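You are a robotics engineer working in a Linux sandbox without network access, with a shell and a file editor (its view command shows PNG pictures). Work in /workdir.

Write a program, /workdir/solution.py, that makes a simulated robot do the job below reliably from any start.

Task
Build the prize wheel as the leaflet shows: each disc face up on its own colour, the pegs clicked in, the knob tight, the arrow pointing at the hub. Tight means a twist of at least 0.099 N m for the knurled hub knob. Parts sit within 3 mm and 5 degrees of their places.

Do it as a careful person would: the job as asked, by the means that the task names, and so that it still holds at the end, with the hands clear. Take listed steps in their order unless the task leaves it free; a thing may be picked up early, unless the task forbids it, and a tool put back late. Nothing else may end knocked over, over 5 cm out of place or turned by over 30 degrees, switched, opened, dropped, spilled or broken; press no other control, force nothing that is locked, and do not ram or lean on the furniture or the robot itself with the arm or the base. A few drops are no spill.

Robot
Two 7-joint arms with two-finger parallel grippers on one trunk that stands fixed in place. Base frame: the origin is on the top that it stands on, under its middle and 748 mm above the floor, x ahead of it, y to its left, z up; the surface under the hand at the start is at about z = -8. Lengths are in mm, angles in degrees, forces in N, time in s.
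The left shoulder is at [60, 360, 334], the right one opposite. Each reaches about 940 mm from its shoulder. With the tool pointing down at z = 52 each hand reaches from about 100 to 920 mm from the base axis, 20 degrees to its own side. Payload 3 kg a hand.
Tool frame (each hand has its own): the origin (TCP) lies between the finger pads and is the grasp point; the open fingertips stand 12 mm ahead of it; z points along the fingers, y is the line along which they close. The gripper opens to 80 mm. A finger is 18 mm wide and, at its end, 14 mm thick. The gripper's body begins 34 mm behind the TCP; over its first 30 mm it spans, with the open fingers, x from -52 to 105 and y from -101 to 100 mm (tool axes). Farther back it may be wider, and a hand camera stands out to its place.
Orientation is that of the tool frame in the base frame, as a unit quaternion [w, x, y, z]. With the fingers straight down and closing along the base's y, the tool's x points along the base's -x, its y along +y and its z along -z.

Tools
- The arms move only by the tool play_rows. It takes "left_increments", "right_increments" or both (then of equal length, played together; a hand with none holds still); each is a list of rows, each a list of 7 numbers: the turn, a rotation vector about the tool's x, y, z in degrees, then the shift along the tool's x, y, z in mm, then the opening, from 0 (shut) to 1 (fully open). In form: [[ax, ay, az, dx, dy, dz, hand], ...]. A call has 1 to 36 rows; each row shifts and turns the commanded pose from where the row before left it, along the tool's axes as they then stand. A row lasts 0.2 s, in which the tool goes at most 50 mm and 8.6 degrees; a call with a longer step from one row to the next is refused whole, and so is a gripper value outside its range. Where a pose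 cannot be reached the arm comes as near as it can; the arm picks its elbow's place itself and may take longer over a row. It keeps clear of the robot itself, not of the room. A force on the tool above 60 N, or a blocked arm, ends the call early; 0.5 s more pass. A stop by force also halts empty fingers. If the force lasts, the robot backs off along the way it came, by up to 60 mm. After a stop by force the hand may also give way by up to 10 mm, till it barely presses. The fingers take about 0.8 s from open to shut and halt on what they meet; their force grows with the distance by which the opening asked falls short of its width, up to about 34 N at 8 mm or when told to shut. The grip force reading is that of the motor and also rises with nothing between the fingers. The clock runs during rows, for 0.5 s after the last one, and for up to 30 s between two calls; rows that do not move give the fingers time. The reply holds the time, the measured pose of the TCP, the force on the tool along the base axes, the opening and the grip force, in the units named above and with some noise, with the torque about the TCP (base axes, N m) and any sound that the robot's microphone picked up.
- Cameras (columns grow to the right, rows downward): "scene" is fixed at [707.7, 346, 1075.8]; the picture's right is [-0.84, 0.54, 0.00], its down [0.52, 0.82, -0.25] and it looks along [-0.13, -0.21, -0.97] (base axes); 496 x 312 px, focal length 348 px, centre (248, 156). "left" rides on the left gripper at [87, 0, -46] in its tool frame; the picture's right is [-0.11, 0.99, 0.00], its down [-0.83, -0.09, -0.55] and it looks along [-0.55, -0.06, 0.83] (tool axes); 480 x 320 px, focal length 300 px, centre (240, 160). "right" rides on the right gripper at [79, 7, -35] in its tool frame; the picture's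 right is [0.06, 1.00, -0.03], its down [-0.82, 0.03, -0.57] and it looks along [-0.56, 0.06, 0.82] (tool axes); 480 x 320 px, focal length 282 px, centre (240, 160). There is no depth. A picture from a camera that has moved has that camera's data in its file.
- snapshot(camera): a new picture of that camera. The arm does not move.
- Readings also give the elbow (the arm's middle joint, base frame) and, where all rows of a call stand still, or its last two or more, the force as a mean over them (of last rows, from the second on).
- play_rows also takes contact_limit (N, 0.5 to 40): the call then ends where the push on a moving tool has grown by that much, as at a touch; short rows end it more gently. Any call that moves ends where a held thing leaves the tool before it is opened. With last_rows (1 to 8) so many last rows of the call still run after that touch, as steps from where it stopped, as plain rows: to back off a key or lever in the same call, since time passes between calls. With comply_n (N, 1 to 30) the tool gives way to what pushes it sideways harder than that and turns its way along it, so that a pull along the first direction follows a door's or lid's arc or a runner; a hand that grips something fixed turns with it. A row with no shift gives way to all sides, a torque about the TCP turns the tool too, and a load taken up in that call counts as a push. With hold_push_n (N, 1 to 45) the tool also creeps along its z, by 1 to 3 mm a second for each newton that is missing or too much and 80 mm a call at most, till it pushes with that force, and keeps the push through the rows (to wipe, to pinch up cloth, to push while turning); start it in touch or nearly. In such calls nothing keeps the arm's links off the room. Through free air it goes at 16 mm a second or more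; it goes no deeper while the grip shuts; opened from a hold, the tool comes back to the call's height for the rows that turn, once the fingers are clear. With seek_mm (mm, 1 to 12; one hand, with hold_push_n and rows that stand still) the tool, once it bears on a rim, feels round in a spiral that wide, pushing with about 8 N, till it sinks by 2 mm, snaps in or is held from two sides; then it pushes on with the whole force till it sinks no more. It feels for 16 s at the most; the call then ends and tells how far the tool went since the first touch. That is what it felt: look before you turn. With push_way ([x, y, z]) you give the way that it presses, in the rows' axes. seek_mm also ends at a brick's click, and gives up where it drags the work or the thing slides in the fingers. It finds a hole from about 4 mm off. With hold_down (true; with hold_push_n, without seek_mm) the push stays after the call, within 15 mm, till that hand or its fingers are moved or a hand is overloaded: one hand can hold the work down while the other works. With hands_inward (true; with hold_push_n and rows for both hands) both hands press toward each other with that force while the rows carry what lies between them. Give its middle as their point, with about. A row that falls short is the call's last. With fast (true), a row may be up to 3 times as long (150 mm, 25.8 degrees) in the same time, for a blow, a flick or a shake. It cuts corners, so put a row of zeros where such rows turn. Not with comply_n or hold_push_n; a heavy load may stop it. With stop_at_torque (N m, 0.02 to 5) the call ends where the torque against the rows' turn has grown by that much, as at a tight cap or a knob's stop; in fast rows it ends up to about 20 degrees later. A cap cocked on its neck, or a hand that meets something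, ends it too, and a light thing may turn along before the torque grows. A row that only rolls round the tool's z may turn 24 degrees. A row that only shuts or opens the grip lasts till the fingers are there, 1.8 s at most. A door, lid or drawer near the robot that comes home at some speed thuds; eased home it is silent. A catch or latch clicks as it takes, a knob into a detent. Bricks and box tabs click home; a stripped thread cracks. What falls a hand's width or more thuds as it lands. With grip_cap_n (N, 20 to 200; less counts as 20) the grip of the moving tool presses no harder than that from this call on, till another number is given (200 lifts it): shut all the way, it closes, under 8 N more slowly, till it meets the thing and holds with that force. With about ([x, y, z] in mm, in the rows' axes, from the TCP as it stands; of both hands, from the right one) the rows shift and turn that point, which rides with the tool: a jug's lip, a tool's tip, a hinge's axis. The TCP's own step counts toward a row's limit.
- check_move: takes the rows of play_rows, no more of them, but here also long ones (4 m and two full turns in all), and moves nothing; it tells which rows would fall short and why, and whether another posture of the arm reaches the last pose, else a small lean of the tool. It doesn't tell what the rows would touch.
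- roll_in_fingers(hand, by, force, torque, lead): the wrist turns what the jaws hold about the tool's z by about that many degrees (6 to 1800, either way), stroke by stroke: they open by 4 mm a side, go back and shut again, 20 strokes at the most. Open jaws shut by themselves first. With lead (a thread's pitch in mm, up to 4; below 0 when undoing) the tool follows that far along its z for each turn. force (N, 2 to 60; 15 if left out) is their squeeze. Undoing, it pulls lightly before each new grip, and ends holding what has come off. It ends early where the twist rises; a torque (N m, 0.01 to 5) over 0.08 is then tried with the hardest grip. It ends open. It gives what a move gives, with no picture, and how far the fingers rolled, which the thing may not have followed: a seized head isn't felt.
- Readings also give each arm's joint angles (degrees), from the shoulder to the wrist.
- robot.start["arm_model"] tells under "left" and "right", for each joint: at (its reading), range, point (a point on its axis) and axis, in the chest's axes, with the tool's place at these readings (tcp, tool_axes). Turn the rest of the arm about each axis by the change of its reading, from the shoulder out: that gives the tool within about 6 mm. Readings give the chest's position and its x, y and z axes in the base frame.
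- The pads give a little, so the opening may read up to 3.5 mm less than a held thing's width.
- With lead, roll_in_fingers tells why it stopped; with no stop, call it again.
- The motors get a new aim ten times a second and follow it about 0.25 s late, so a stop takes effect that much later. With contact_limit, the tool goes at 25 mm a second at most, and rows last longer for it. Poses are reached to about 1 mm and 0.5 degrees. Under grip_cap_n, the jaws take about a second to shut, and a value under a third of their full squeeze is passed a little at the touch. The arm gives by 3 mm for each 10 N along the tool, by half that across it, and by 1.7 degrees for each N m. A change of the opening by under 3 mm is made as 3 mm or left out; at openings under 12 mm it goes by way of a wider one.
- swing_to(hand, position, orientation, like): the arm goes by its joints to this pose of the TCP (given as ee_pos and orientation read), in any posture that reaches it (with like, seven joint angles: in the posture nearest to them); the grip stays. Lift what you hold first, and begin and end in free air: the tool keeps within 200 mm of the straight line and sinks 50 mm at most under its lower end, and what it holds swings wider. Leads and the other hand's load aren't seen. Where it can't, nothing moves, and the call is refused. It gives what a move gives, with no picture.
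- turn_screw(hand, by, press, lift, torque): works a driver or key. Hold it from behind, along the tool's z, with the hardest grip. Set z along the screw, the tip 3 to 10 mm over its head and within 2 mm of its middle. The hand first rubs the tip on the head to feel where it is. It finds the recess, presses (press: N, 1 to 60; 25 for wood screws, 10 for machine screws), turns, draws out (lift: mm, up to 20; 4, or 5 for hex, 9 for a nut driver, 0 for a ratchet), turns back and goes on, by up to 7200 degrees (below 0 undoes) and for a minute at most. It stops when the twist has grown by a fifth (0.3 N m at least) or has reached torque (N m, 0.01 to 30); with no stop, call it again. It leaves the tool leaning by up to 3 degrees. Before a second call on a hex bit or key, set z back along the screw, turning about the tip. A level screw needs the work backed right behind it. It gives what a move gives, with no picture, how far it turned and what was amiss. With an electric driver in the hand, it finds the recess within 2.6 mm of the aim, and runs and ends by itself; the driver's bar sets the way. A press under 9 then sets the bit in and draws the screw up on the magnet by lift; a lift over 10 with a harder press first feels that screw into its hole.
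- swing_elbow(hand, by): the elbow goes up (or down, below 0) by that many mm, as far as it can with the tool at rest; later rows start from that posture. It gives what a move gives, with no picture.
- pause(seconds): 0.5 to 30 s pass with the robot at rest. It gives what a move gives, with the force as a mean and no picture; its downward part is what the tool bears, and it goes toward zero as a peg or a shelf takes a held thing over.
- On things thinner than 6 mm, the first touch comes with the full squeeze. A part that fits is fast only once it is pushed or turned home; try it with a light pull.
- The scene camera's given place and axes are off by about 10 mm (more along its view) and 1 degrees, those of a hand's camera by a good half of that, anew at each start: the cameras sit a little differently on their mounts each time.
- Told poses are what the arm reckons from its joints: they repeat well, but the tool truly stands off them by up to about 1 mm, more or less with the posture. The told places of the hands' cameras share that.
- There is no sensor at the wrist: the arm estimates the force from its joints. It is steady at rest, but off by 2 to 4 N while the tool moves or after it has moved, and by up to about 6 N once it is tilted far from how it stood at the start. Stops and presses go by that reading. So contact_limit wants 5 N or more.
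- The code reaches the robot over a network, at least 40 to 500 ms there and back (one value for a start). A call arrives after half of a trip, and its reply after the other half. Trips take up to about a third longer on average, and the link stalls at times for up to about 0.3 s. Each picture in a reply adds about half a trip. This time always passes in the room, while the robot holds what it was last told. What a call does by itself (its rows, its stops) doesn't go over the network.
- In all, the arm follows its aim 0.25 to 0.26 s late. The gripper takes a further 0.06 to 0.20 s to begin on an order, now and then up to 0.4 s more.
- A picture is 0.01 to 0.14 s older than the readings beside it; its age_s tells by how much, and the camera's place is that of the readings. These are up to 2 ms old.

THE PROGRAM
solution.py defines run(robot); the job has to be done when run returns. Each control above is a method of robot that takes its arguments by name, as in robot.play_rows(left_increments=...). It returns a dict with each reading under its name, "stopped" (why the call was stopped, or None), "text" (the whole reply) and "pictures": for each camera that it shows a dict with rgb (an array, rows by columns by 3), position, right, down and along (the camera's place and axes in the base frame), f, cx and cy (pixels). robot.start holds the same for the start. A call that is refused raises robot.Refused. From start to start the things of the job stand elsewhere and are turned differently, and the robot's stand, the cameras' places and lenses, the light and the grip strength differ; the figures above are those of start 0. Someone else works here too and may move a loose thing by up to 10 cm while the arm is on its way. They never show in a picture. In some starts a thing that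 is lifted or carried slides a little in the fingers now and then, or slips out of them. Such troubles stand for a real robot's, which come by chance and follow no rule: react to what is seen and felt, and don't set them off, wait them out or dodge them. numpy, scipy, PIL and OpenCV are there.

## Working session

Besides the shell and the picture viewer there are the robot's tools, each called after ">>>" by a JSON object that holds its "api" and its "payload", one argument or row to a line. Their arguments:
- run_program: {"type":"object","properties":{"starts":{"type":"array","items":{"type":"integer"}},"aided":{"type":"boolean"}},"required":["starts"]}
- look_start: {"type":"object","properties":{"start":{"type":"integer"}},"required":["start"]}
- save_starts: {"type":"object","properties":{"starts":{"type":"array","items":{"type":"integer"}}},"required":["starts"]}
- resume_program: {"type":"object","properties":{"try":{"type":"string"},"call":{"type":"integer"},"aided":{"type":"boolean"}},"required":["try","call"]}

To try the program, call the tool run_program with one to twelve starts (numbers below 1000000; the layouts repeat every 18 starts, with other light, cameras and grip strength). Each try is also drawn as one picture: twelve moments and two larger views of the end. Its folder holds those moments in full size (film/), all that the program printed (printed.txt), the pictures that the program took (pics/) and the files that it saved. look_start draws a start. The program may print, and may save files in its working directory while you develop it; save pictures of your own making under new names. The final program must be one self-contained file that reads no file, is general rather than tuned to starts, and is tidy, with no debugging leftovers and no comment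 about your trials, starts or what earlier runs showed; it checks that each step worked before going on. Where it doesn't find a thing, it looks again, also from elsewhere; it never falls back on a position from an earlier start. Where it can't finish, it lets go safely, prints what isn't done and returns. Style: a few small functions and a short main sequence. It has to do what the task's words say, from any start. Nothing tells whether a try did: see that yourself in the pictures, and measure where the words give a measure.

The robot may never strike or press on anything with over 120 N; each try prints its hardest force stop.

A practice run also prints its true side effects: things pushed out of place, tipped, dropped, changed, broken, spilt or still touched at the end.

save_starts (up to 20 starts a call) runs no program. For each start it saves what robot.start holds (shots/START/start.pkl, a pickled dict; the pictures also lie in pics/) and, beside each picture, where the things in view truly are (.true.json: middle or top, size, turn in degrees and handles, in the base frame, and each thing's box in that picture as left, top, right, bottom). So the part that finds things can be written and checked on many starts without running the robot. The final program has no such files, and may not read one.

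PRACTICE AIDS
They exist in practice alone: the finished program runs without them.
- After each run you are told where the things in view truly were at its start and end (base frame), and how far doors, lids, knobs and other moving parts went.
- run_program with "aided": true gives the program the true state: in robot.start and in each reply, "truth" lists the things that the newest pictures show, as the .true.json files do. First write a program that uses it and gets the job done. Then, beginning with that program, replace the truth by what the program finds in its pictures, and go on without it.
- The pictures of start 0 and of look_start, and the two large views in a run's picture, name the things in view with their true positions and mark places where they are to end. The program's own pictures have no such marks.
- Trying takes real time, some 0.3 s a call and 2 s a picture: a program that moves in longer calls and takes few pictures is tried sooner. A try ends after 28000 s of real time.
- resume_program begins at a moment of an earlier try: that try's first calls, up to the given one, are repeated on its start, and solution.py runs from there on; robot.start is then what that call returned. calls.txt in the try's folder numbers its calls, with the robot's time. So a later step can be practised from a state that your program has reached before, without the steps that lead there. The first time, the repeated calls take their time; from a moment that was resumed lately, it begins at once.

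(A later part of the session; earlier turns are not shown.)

>>> {"api": "run_program", "payload": {
  "starts": [18,19,24,25],
  "aided": true
}}

```text
start 18: the program ran to its end; ended at 511 s after 180 calls; force stops 0; side effects: none; picture: runs/016_start18/film.png
truly, at the start (base frame, mm): prize wheel stand middle [511.0, 15.0, 30.0], turned 95.0 degrees; nylon bearing middle [642.0, -191.0, 11.0], turned 160.0 degrees; six-colour prize wheel middle [468.0, -267.0, 23.0], turned -127.0 degrees; red prize disc middle [514.0, 432.0, 12.0], turned 16.0 degrees; yellow prize disc middle [407.0, 376.0, 12.0], turned 111.0 degrees; green prize disc middle [480.0, 348.0, 12.0], turned 98.0 degrees; orange prize disc middle [368.0, 284.0, 12.0], turned 136.0 degrees; blue prize disc middle [426.0, 438.0, 12.0], turned 64.0 degrees; purple prize disc middle [430.0, 264.0, 12.0], turned -127.0 degrees; pointer post middle [631.0, -354.0, 42.0], turned -149.0 degrees; arrow pointer middle [589.0, 513.0, -2.0], turned 98.0 degrees; rim peg middle [568.0, 172.0, -2.0], turned -73.0 degrees; rim peg middle [571.0, 255.0, 22.0], turned 24.0 degrees; rim peg middle [592.0, 339.0, 22.0], turned 128.0 degrees; rim peg middle [695.0, 117.0, -2.0], turned -157.0 degrees; rim peg middle [657.0, 219.0, 10.0], turned 156.0 degrees
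truly, at the end (base frame, mm): prize wheel stand middle [510.0, 12.0, 30.0], turned 95.0 degrees; six-colour prize wheel middle [510.0, 12.0, 42.0], turned -139.0 degrees; red prize disc middle [514.0, 432.0, 12.0], turned 16.0 degrees; yellow prize disc middle [407.0, 376.0, 12.0], turned 111.0 degrees; green prize disc middle [480.0, 348.0, 12.0], turned 98.0 degrees; orange prize disc middle [368.0, 284.0, 12.0], turned 136.0 degrees; blue prize disc middle [497.0, 75.0, 39.0], turned 90.0 degrees; purple prize disc middle [430.0, 264.0, 12.0], turned -127.0 degrees; pointer post middle [631.0, -354.0, 42.0], turned -149.0 degrees; arrow pointer middle [589.0, 513.0, -2.0], turned 98.0 degrees; rim peg middle [568.0, 172.0, -2.0], turned -73.0 degrees; rim peg middle [571.0, 255.0, 22.0], turned 24.0 degrees; rim peg middle [592.0, 339.0, 22.0], turned 128.0 degrees; rim peg middle [695.0, 117.0, -2.0], turned -157.0 degrees; rim peg middle [657.0, 219.0, 10.0], turned 156.0 degrees; rim peg middle [656.0, 270.0, 10.0], turned 85.0 degrees
Mishap: the disc did not go home
Mishap: the disc did not go home
 return _carry(b, done, work)
  File "solution.py", line 1239, in carry_out
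    work(bench)
    ~~~~^^^^^^^
  File "solution.py", line 1174, in place_disc
    hand = take(bench, DISC, len(empty))
  File "solution.py", line 935, in take
    return holder(bench) or pick(bench, *bench.find(part, count))
                                         ~~~~~~~~~~^^^^^^^^^^^^^
  File "solution.py", line 864, in find
    self.scan([np.clip(here, (400, -400), (660, 500)) + offset for offset in polar(45, np.array([0, 120, 240]))], [part], True)
    ~~~~~~~~~^^^^^^^^^^^^^^^^^^^^^^^^^^^^^^^^^^^^^^^^^^^^^^^^^^^^^^^^^^^^^^^^^^^^^^^^^^^^^^^^^^^^^^^^^^^^^^^^^^^^^^^^^^^^^^^^^^
  File "solution.py", line 1312, in wrapper
    r = old(*a, **k); log(name.upper(), show(r, *a, **k)); return r
                                        ~~~~^^^^^^^^^^^^
TypeError: <lambda>() takes 4 positional arguments but 5 were given

end 510.7 calls 180 pics 56

start 19: the program ran to its end; ended at 82 s after 46 calls; force stops 0; side effects: none; picture: runs/016_start19/film.png
truly, at the start (base frame, mm): prize wheel stand middle [484.0, 28.0, 31.0], turned 85.0 degrees; nylon bearing middle [636.0, -234.0, 12.0], turned 112.0 degrees; six-colour prize wheel middle [467.0, -273.0, 24.0], turned 39.0 degrees; red prize disc middle [379.0, 351.0, 8.0], turned -119.0 degrees; yellow prize disc middle [510.0, 326.0, 13.0], turned -144.0 degrees; green prize disc middle [411.0, 271.0, 13.0], turned -175.0 degrees; orange prize disc middle [373.0, 459.0, 1.0], turned 58.0 degrees; blue prize disc middle [507.0, 442.0, 13.0], turned -6.0 degrees; purple prize disc middle [486.0, 250.0, 13.0], turned 25.0 degrees; pointer post middle [598.0, -398.0, 43.0], turned -158.0 degrees; arrow pointer middle [616.0, 503.0, 0.0], turned -155.0 degrees; rim peg middle [563.0, 177.0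, 0.0], turned 12.0 degrees; rim peg middle [569.0, 262.0, 11.0], turned 135.0 degrees; rim peg middle [620.0, 385.0, 11.0], turned 94.0 degrees; rim peg middle [628.0, 163.0, 0.0], turned 6.0 degrees; rim peg middle [695.0, 243.0, 11.0], turned 114.0 degrees
truly, at the end (base frame, mm): prize wheel stand middle [484.0, 28.0, 31.0], turned 85.0 degrees; nylon bearing middle [508.0, -12.0, 19.0], turned 91.0 degrees; six-colour prize wheel middle [467.0, -273.0, 24.0], turned 39.0 degrees; red prize disc middle [379.0, 351.0, 8.0], turned -119.0 degrees; yellow prize disc middle [510.0, 326.0, 13.0], turned -144.0 degrees; green prize disc middle [411.0, 271.0, 13.0], turned -175.0 degrees; orange prize disc middle [373.0, 459.0, 1.0], turned 58.0 degrees; blue prize disc middle [507.0, 442.0, 13.0], turned -6.0 degrees; purple prize disc middle [486.0, 250.0, 13.0], turned 25.0 degrees; pointer post middle [598.0, -398.0, 43.0], turned -158.0 degrees; arrow pointer middle [616.0, 503.0, 0.0], turned -155.0 degrees; rim peg middle [563.0, 177.0, 0.0], turned 12.0 degrees; rim peg middle [569.0, 262.0, 11.0], turned 135.0 degrees; rim peg middle [620.0, 385.0, 11.0], turned 94.0 degrees; rim peg middle [628.0, 163.0, 0.0], turned 6.0 degrees; rim peg middle [695.0, 243.0, 11.0], turned 114.0 degrees
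Mishap: stopped in row 16 (right hand): the held thing left the tool; the commanded pose is now the measured one
ut
    return _carry(b, done, work)
  File "solution.py", line 1239, in carry_out
    work(bench)
    ~~~~^^^^^^^
  File "solution.py", line 1120, in mount_bearing
    hand = take(bench, BEARING)
  File "solution.py", line 935, in take
    return holder(bench) or pick(bench, *bench.find(part, count))
                                         ~~~~~~~~~~^^^^^^^^^^^^^
  File "solution.py", line 864, in find
    self.scan([np.clip(here, (400, -400), (660, 500)) + offset for offset in polar(45, np.array([0, 120, 240]))], [part], True)
    ~~~~~~~~~^^^^^^^^^^^^^^^^^^^^^^^^^^^^^^^^^^^^^^^^^^^^^^^^^^^^^^^^^^^^^^^^^^^^^^^^^^^^^^^^^^^^^^^^^^^^^^^^^^^^^^^^^^^^^^^^^^
  File "solution.py", line 1312, in wrapper
    r = old(*a, **k); log(name.upper(), show(r, *a, **k)); return r
                                        ~~~~^^^^^^^^^^^^
TypeError: <lambda>() takes 4 positional arguments but 5 were given

end 82.3 calls 46 pics 19

start 24: the program ran to its end; ended at 176 s after 90 calls; force stops 0; side effects: none; picture: runs/016_start24/film.png
truly, at the start (base frame, mm): prize wheel stand middle [445.0, 131.0, 33.0], turned -95.0 degrees; nylon bearing middle [684.0, 29.0, 3.0], turned -61.0 degrees; six-colour prize wheel middle [515.0, -205.0, 26.0], turned -46.0 degrees; red prize disc middle [334.0, 380.0, 12.0], turned 41.0 degrees; yellow prize disc middle [385.0, 309.0, 16.0], turned 149.0 degrees; green prize disc middle [493.0, 421.0, 16.0], turned 109.0 degrees; orange prize disc middle [336.0, 485.0, 11.0], turned 175.0 degrees; blue prize disc middle [467.0, 308.0, 16.0], turned 2.0 degrees; purple prize disc middle [464.0, 484.0,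 16.0], turned -84.0 degrees; pointer post middle [673.0, -270.0, 44.0], turned 100.0 degrees; arrow pointer middle [618.0, 512.0, 14.0], turned -62.0 degrees; rim peg middle [532.0, 312.0, 14.0], turned 150.0 degrees; rim peg middle [564.0, 334.0, 25.0], turned 174.0 degrees; rim peg middle [576.0, 416.0, 14.0], turned -162.0 degrees; rim peg middle [616.0, 294.0, 14.0], turned 139.0 degrees; rim peg middle [612.0, 348.0, 27.0], turned -14.0 degrees
truly, at the end (base frame, mm): prize wheel stand middle [445.0, 131.0, 33.0], turned -95.0 degrees; nylon bearing middle [445.0, 132.0, 21.0], turned 37.0 degrees; six-colour prize wheel middle [445.0, 131.0, 44.0], turned 25.0 degrees; red prize disc middle [334.0, 380.0, 12.0], turned 41.0 degrees; yellow prize disc middle [385.0, 309.0, 16.0], turned 149.0 degrees; green prize disc middle [493.0, 421.0, 16.0], turned 109.0 degrees; orange prize disc middle [336.0, 485.0, 11.0], turned 175.0 degrees; blue prize disc middle [467.0, 308.0, 16.0], turned 2.0 degrees; purple prize disc middle [464.0, 484.0, 16.0], turned -84.0 degrees; pointer post middle [673.0, -270.0, 44.0], turned 100.0 degrees; arrow pointer middle [618.0, 512.0, 14.0], turned -62.0 degrees; rim peg middle [532.0, 312.0, 14.0], turned 150.0 degrees; rim peg middle [564.0, 334.0, 25.0], turned 174.0 degrees; rim peg middle [576.0, 416.0, 14.0], turned -162.0 degrees; rim peg middle [616.0, 294.0, 14.0], turned 139.0 degrees; rim peg middle [612.0, 348.0, 27.0], turned -14.0 degrees
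Mishap: the wheel slipped out of the fingers
arry_out
    return _carry(b, done, work)
  File "solution.py", line 1239, in carry_out
    work(bench)
    ~~~~^^^^^^^
  File "solution.py", line 1151, in screw_knob
    hand = take(bench, KNOB)
  File "solution.py", line 935, in take
    return holder(bench) or pick(bench, *bench.find(part, count))
                                         ~~~~~~~~~~^^^^^^^^^^^^^
  File "solution.py", line 864, in find
    self.scan([np.clip(here, (400, -400), (660, 500)) + offset for offset in polar(45, np.array([0, 120, 240]))], [part], True)
    ~~~~~~~~~^^^^^^^^^^^^^^^^^^^^^^^^^^^^^^^^^^^^^^^^^^^^^^^^^^^^^^^^^^^^^^^^^^^^^^^^^^^^^^^^^^^^^^^^^^^^^^^^^^^^^^^^^^^^^^^^^^
  File "solution.py", line 1312, in wrapper
    r = old(*a, **k); log(name.upper(), show(r, *a, **k)); return r
                                        ~~~~^^^^^^^^^^^^
TypeError: <lambda>() takes 4 positional arguments but 5 were given

end 175.3 calls 90 pics 29

start 25: the program ran to its end; ended at 516 s after 184 calls; force stops 0; side effects: none; picture: runs/016_start25/film.png
truly, at the start (base frame, mm): prize wheel stand middle [475.0, 27.0, 36.0], turned 83.0 degrees; nylon bearing middle [654.0, -231.0, 17.0], turned 113.0 degrees; six-colour prize wheel middle [463.0, -303.0, 29.0], turned -30.0 degrees; red prize disc middle [365.0, 312.0, 7.0], turned 111.0 degrees; yellow prize disc middle [582.0, 384.0, 18.0], turned -125.0 degrees; green prize disc middle [469.0, 194.0, 18.0], turned 130.0 degrees; orange prize disc middle [415.0, 434.0, 13.0], turned 149.0 degrees; blue prize disc middle [519.0, 248.0, 18.0], turned -90.0 degrees; purple prize disc middle [513.0, 308.0, 18.0], turned -102.0 degrees; pointer post middle [618.0, -388.0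, 47.0], turned -118.0 degrees; arrow pointer middle [728.0, 372.0, 17.0], turned 129.0 degrees; rim peg middle [615.0, 161.0, 5.0], turned 96.0 degrees; rim peg middle [572.0, 226.0, 17.0], turned 153.0 degrees; rim peg middle [657.0, 279.0, 17.0], turned 129.0 degrees; rim peg middle [654.0, 166.0, 10.0], turned -172.0 degrees; rim peg middle [721.0, 257.0, 17.0], turned -161.0 degrees
truly, at the end (base frame, mm): prize wheel stand middle [475.0, 27.0, 36.0], turned 83.0 degrees; six-colour prize wheel middle [475.0, 27.0, 47.0], turned 37.0 degrees; red prize disc middle [365.0, 312.0, 7.0], turned 111.0 degrees; yellow prize disc middle [467.0, 89.0, 45.0], turned -134.0 degrees; green prize disc middle [469.0, 194.0, 18.0], turned 130.0 degrees; orange prize disc middle [415.0, 434.0, 13.0], turned 149.0 degrees; blue prize disc middle [519.0, 248.0, 18.0], turned -90.0 degrees; purple prize disc middle [532.0, 3.0, 45.0], turned -170.0 degrees; pointer post middle [618.0, -388.0, 47.0], turned -118.0 degrees; arrow pointer middle [728.0, 372.0, 17.0], turned 129.0 degrees; rim peg middle [615.0, 161.0, 5.0], turned 96.0 degrees; rim peg middle [572.0, 226.0, 17.0], turned 153.0 degrees; rim peg middle [657.0, 279.0, 17.0], turned 129.0 degrees; rim peg middle [654.0, 166.0, 10.0], turned -172.0 degrees; rim peg middle [721.0, 257.0, 17.0], turned -161.0 degrees; rim peg middle [714.0, 310.0, 17.0], turned 103.0 degrees
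Mishap: a place is out of reach
 return _carry(b, done, work)
  File "solution.py", line 1239, in carry_out
    work(bench)
    ~~~~^^^^^^^
  File "solution.py", line 1174, in place_disc
    hand = take(bench, DISC, len(empty))
  File "solution.py", line 935, in take
    return holder(bench) or pick(bench, *bench.find(part, count))
                                         ~~~~~~~~~~^^^^^^^^^^^^^
  File "solution.py", line 864, in find
    self.scan([np.clip(here, (400, -400), (660, 500)) + offset for offset in polar(45, np.array([0, 120, 240]))], [part], True)
    ~~~~~~~~~^^^^^^^^^^^^^^^^^^^^^^^^^^^^^^^^^^^^^^^^^^^^^^^^^^^^^^^^^^^^^^^^^^^^^^^^^^^^^^^^^^^^^^^^^^^^^^^^^^^^^^^^^^^^^^^^^^
  File "solution.py", line 1312, in wrapper
    r = old(*a, **k); log(name.upper(), show(r, *a, **k)); return r
                                        ~~~~^^^^^^^^^^^^
TypeError: <lambda>() takes 4 positional arguments but 5 were given

end 515.8 calls 184 pics 60
```

```bash
cd /workdir && wc -l src/*.py dev.py && cat src/a_geom.py src/b_kin.py src/c_parts.py
```

```text
  164 src/a_geom.py
   38 src/b_kin.py
  140 src/c_parts.py
  226 src/d_vision.py
  158 src/e_hand.py
  150 src/f_bench.py
  138 src/g_skills.py
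  244 src/h_steps.py
   92 dev.py
 1350 total
import contextlib
import functools
import itertools
from dataclasses import dataclass, replace

import cv2
import numpy as np
from scipy import ndimage
from scipy.optimize import linear_sum_assignment
from scipy.spatial.transform import Rotation

X, Y, Z = np.eye(3)


class Mishap(Exception):
    """Something went wrong that another try may put right."""


def expect(condition, otherwise):
    if not condition:
        raise Mishap(otherwise)


# ---------------------------------------------------------------- geometry

def unit(v):
    return v / (np.linalg.norm(v, axis=-1, keepdims=True) + 1e-12)


def shift(*offset):
    """Poses are 4 x 4 matrices; this one only shifts."""
    pose = np.eye(4)
    pose[:3, 3] = np.hstack(offset)
    return pose


def turn(degrees):
    """The pose that only turns, by a rotation vector."""
    pose = np.eye(4)
    pose[:3, :3] = cv2.Rodrigues(np.radians(np.asarray(degrees, float)))[0]
    return pose


def turn_of(pose):
    return Rotation.from_matrix(pose[:3, :3]).as_rotvec(degrees=True)


def inverse(pose):
    return np.linalg.inv(pose)


def moved(pose, points):
    return np.asarray(points) @ pose[:3, :3].T + pose[:3, 3]


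def polar(radius, degrees):
    angle = np.radians(degrees)
    return np.stack([radius * np.cos(angle), radius * np.sin(angle)], -1)


def bearing_of(v):
    return np.degrees(np.arctan2(v[1], v[0]))


def wrapped(degrees):
    return (degrees + 180) % 360 - 180


def at_height(xy, z):
    xy = np.asarray(xy, float)
    return np.concatenate([xy, 0 * xy[..., :1] + z], -1)


class Circle:
    def __init__(self, radius, centre=(0, 0)):
        self.radius, self.centre = radius, np.array(centre, float)

    def distance(self, xy):
        return np.hypot(xy[..., 0] - self.centre[0], xy[..., 1] - self.centre[1]) - self.radius

    def rim(self, gap):
        """Points round the outline, and the outward normals there."""
        normal = polar(1, np.linspace(0, 360, int(2 * np.pi * self.radius / gap) + 2, endpoint=False))
        return self.centre + self.radius * normal, normal

    def corners(self, eye):
        """Where an upright wall on this outline shows an upright edge to the eye."""
        away = eye - self.centre
        spread = np.degrees(np.arccos(min(1, self.radius / (np.linalg.norm(away) + 1e-9))))
        normal = polar(1, bearing_of(away) + np.array([-spread, spread]))
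        return self.centre + self.radius * normal, normal


class Polygon:
    def __init__(self, points):
        self.points = np.array(points, float)
        self.sides = np.roll(self.points, -1, 0) - self.points
        self.normals = unit(self.sides)[:, ::-1] * [1, -1]

    def distance(self, xy):
        x, y = xy[..., :1] - self.points[:, 0], xy[..., 1:] - self.points[:, 1]
        dx, dy = self.sides.T
        along = np.clip((x * dx + y * dy) / (dx ** 2 + dy ** 2), 0, 1)
        gap = np.sqrt(((x - along * dx) ** 2 + (y - along * dy) ** 2).min(-1))
        crossings = (((y >= 0) != (y >= dy)) & ((x * dy - y * dx) * dy < 0)).sum(-1)
        return np.where(crossings % 2, -gap, gap)

    def rim(self, gap):
        ends = np.r_[0, np.cumsum(np.linalg.norm(self.sides, axis=1))]
        place = np.interp(np.arange(gap / 2, ends[-1], gap), ends, np.arange(len(ends)))
        side = place.astype(int)
        return self.points[side] + (place - side)[:, None] * self.sides[side], self.normals[side]

    def corners(self, eye):
        before = np.roll(self.normals, 1, 0)
        sharp = (before * self.normals).sum(1) < .3
        return self.points[sharp], unit(before + self.normals)[sharp]


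def square(side):
    return rectangle(-side / 2, side / 2, -side / 2, side / 2)


def rectangle(x0, x1, y0, y1):
    return Polygon([(x0, y0), (x1, y0), (x1, y1), (x0, y1)])


class Prism:
    """An upright piece of a part: an outline, maybe with a hole, between two heights.

    Its edges are looked for in pictures at points a gap apart; with no gap, they are not.
    Rough edges serve to find a thing, but not to measure it.
    """

    def __init__(self, outline, foot, top, hole=None, gap=None, rough=False):
        self.outline, self.foot, self.top, self.hole, self.gap, self.rough = outline, foot, top, hole, gap, rough

    def distance(self, points):
        flat = self.outline.distance(points[..., :2])
        if self.hole:
            flat = np.maximum(flat, -self.hole.distance(points[..., :2]))
        tall = np.maximum(self.foot - points[..., 2], points[..., 2] - self.top)
        return np.where(np.minimum(flat, tall) > 0, np.hypot(flat, tall), np.maximum(flat, tall))

    def skin(self, gap=6):
        """Points on its walls."""
        xy = np.vstack([self.outline.rim(gap)[0], self.outline.corners(1e3 * X[:2])[0]])
        heights = np.linspace(self.foot, self.top, int(self.top - self.foot) // 20 + 2)
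        return np.vstack([at_height(xy, z) for z in heights])

    def edges(self, eye):
        """Rows of point, tangent, outward direction and whether it is a contour to the eye."""
        rows = []
        for outline, sign in [(self.outline, 1)] + [(self.hole, -1)] * bool(self.hole):
            xy, normal = outline.rim(self.gap)
            wall_seen = ((eye[:2] - xy) * normal).sum(1) * sign > 0
            for z, up in (self.top, 1), (self.foot, -1):
                contour = wall_seen != ((eye[2] - z) * up > 0)
                rows.append(np.column_stack([at_height(xy, z), at_height(normal[:, ::-1] * [-1, 1], 0),
                                             at_height(sign * normal, up), contour]))
        heights = np.arange(self.foot + self.gap / 2, self.top, self.gap)
        for xy, normal in zip(*self.outline.corners(eye[:2])):
            rows.append(np.reshape([[*xy, z, 0, 0, 1, *normal, 0, True] for z in heights], (-1, 10)))
        return np.vstack(rows)


class Joints:
    """One arm's kinematics, from the model that the robot gives."""

    def __init__(self, model, chest):
        self.zero = np.array(model["at"])
        self.low, self.high = np.array(model["range"]).T
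        self.points = moved(chest, model["point"])
        self.axes = unit(np.array(model["axis"]) @ chest[:3, :3].T)
        self.tool = chest @ shift(model["tcp"])
        self.tool[:3, :3] = chest[:3, :3] @ Rotation.from_matrix(np.transpose(model["tool_axes"])).as_matrix()

    def forward(self, angles):
        """The tool's pose, and each joint's place and axis."""
        pose, points, axes = np.eye(4), [], []
        for point, axis, angle in zip(self.points, self.axes, angles - self.zero):
            points.append(moved(pose, point))
            axes.append(pose[:3, :3] @ axis)
            step = turn(axis * angle)
            step[:3, 3] = point - step[:3, :3] @ point
            pose = pose @ step
        return pose @ self.tool, np.array(points), np.array(axes)

    def solve(self, goal, angles, margin=np.array([6, 6, 6, 6, 6, 6, 15])):
        """Joint angles near the given ones that reach the goal with the elbow up, or None."""
        angles = np.array(angles, float)
        for step in range(40):
            pose, points, axes = self.forward(angles)
            error = np.r_[(goal - pose)[:3, 3] / 5, turn_of(goal @ inverse(pose))]
            if step > 3 and np.linalg.norm(error) < .1:
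                return angles
            jacobian = np.c_[np.radians(np.cross(axes, pose[:3, 3] - points)) / 5, axes].T
            pull = np.clip(angles, self.low + 2 * margin, self.high - 2 * margin) - angles
            pull[2] -= .3 * angles[2] * (step < 12)
            change = pull + np.linalg.solve(jacobian.T @ jacobian + 1e-3 * np.eye(7), jacobian.T @ (error - jacobian @ pull))
            angles = np.clip(angles + change / max(1, abs(change).max() / 25), self.low + margin, self.high - margin)
        return None


# ---------------------------------------------------------------- the kit

DOWN = turn(180 * Y)


def colour(rgb):
    soft = 120 * np.log(rgb + 20)
    return 3 * soft - 2 * soft.mean(-1, keepdims=True)


def whiteness(rgb):
    return rgb.min(-1, keepdims=True)


def darkness(rgb):
    return -rgb.max(-1, keepdims=True)


def brassiness(rgb):
    return 150 * (rgb[..., :1] - rgb[..., 2:]) / (rgb[..., :1] + rgb[..., 2:] + 15)


def redness(rgb):
    return 150 * (rgb[..., :1] - rgb[..., 1:2]) / (rgb[..., :1] + rgb[..., 1:2] + 15)


def spun(step, full=360):
    return [turn(Z * angle) for angle in np.arange(0, full, step)]


def from_above(height, step=15):
    return [pose @ shift(0, 0, height) @ DOWN for pose in spun(step)]


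@dataclass(eq=False)
class Part:
    """A kind of thing at its nominal size.

    rests are the poses in which it can lie on a level top. tone turns a picture into one in which
    the part's outline shows: a single channel in which the part is the brighter side, or colours.
    sure is the certainty from which a find counts. grips are the tool's poses that take it, across width.
    """
    name: str
    prisms: list
    rests: list = (np.eye(4),)
    tone: callable = colour
    sure: float = .2
    grips: list = ()
    width: float = 0

    def __post_init__(self):
        self.skin = np.vstack([prism.skin() for prism in self.prisms])
        self.radius = np.linalg.norm(self.skin, axis=1).max()


@dataclass(eq=False)
class Thing:
    """A part where it is. load holds the things that sit on it; score tells how surely it was found."""
    part: Part
    pose: np.ndarray
    size: float = 1
    load: tuple = ()
    hue: float = 0
    score: float = 0

    @property
    def place(self):
        return self.pose[:3, 3]

    @property
    def middle(self):
        return self.at(self.part.skin.mean(0))

    @property
    def tilt(self):
        return np.degrees(np.arccos(np.clip(self.pose[2, 2], -1, 1)))

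    def at(self, points):
        return moved(self.pose, self.size * np.asarray(points))

    def frame(self, pose):
        return self.pose @ shift((self.size - 1) * pose[:3, 3]) @ pose

    def fitting(self, part, pose):
        """A thing that sits on this one at the given pose."""
        return Thing(part, self.frame(pose), self.size)

    def local(self, points):
        return (points - self.place) @ self.pose[:3, :3] / self.size

    def after(self, motion):
        return replace(self, pose=motion @ self.pose, load=tuple(thing.after(motion) for thing in self.load))

    def distance(self, points):
        local = self.local(points)
        own = [self.size * prism.distance(local) for prism in self.part.prisms]
        return np.min(own + [thing.distance(points) for thing in self.load], 0)

    def edges(self, eye, fine):
        """The rows of Prism.edges that can be seen from there."""
        prisms = [prism for prism in self.part.prisms if prism.rough and not fine]
        prisms = prisms or [prism for prism in self.part.prisms if prism.gap and not prism.rough]
        rows = np.vstack([prism.edges(self.local(eye)) for prism in prisms])
        if self.part.tone is not colour:
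            rows = rows[rows[:, 9] > 0]
        points = self.at(rows[:, :3])[:, None]
        rays = points + unit(eye - points) * np.geomspace(.6, 50, 14)[:, None]
        return rows[self.distance(rays).min(1) > -.1]


RINGS = polar(64, np.arange(0, 360, 60))
SOCKETS = polar(94, np.arange(30, 360, 60))
SPOKE = rectangle(20, 85, -.8, .8).points
CORNER = np.array([98., 98.])
ARROW_SIDE = np.vstack([(54.5, .3), polar(13, np.linspace(46, 142, 6)), (-35.7, 13)])

STAND = Part("stand", [Prism(square(240), -18, 0, gap=8), Prism(Circle(6), 0, 57), Prism(Circle(17, CORNER), 0, 12)],
             [shift(0, 0, 18) @ pose for pose in spun(2.5, 90)], darkness)
SPINDLE = Part("spindle", [Prism(Circle(6), 0, 48, gap=2), Prism(Circle(3.7), 48, 57, gap=1)])
MORTISE = Part("post's socket", [Prism(Circle(17), 0, 12, square(16.6), gap=2)], spun(10, 90))
BOARD = Part("board", [Prism(rectangle(-160, 160, -120, 120), 0, 12, gap=10)], spun(2, 180), sure=.1)
HOLDER = Part("peg holder", [Prism(Circle(8.5), 0, 8.6, Circle(3.5), gap=2)])
WHEEL = Part("wheel", [Prism(Circle(105), -8, 0), Prism(Circle(17), 0, 28), Prism(Circle(103.8), -.01, 0, Circle(100.9), gap=6)]
             + [Prism(Circle(25.7, xy), 0, 4, Circle(22.7, xy), gap=7, rough=True) for xy in RINGS]
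             + [Prism(Circle(7.2, xy), 0, 8.4) for xy in SOCKETS]
             + [Prism(Polygon(SPOKE @ polar(1, angle + np.array([0, 90]))), -.01, 0, gap=5) for angle in range(30, 360, 60)],
             [shift(0, 0, 8) @ pose for pose in spun(5, 60)], whiteness, .25, from_above(20), 34)
SOCKET = Part("peg's socket", [Prism(Circle(7.2), 0, 8.4, Circle(3.4), gap=1.5)])
BEARING = Part("bearing", [Prism(Circle(27), 0, 12, Circle(6.4), gap=3)], sure=.3, grips=from_above(15), width=54)
KNOB = Part("knob", [Prism(Circle(15.7), 0, 14, gap=2), Prism(Circle(12.6), 14, 17)], tone=brassiness,
            grips=from_above(14.5), width=31.4)
DISC = Part("disc", [Prism(Circle(21.8), 0, 14.5, gap=3)], sure=.3, grips=from_above(17.5), width=43.6)
PEG = Part("peg", [Prism(Circle(6), -9, 16, gap=1.6), Prism(Circle(2.5), -16.6, -9, gap=1.2)],
           [shift(0, 0, 17.3)] + [shift(0, 0, 6) @ pose @ turn(90 * Y) for pose in spun(15)], grips=from_above(13), width=12)
POST = Part("post", [Prism(square(16), 0, 60, gap=4), Prism(square(10), 60, 74, gap=2.5)], spun(10, 90),
            sure=.12, grips=from_above(52, 90), width=16)
ARROW = Part("arrow", [Prism(Polygon(np.vstack([ARROW_SIDE, ARROW_SIDE[::-1] * [1, -1]])), 0, 12, square(10.5), gap=3.5)],
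             spun(10), redness, grips=from_above(14, 180), width=26)
```

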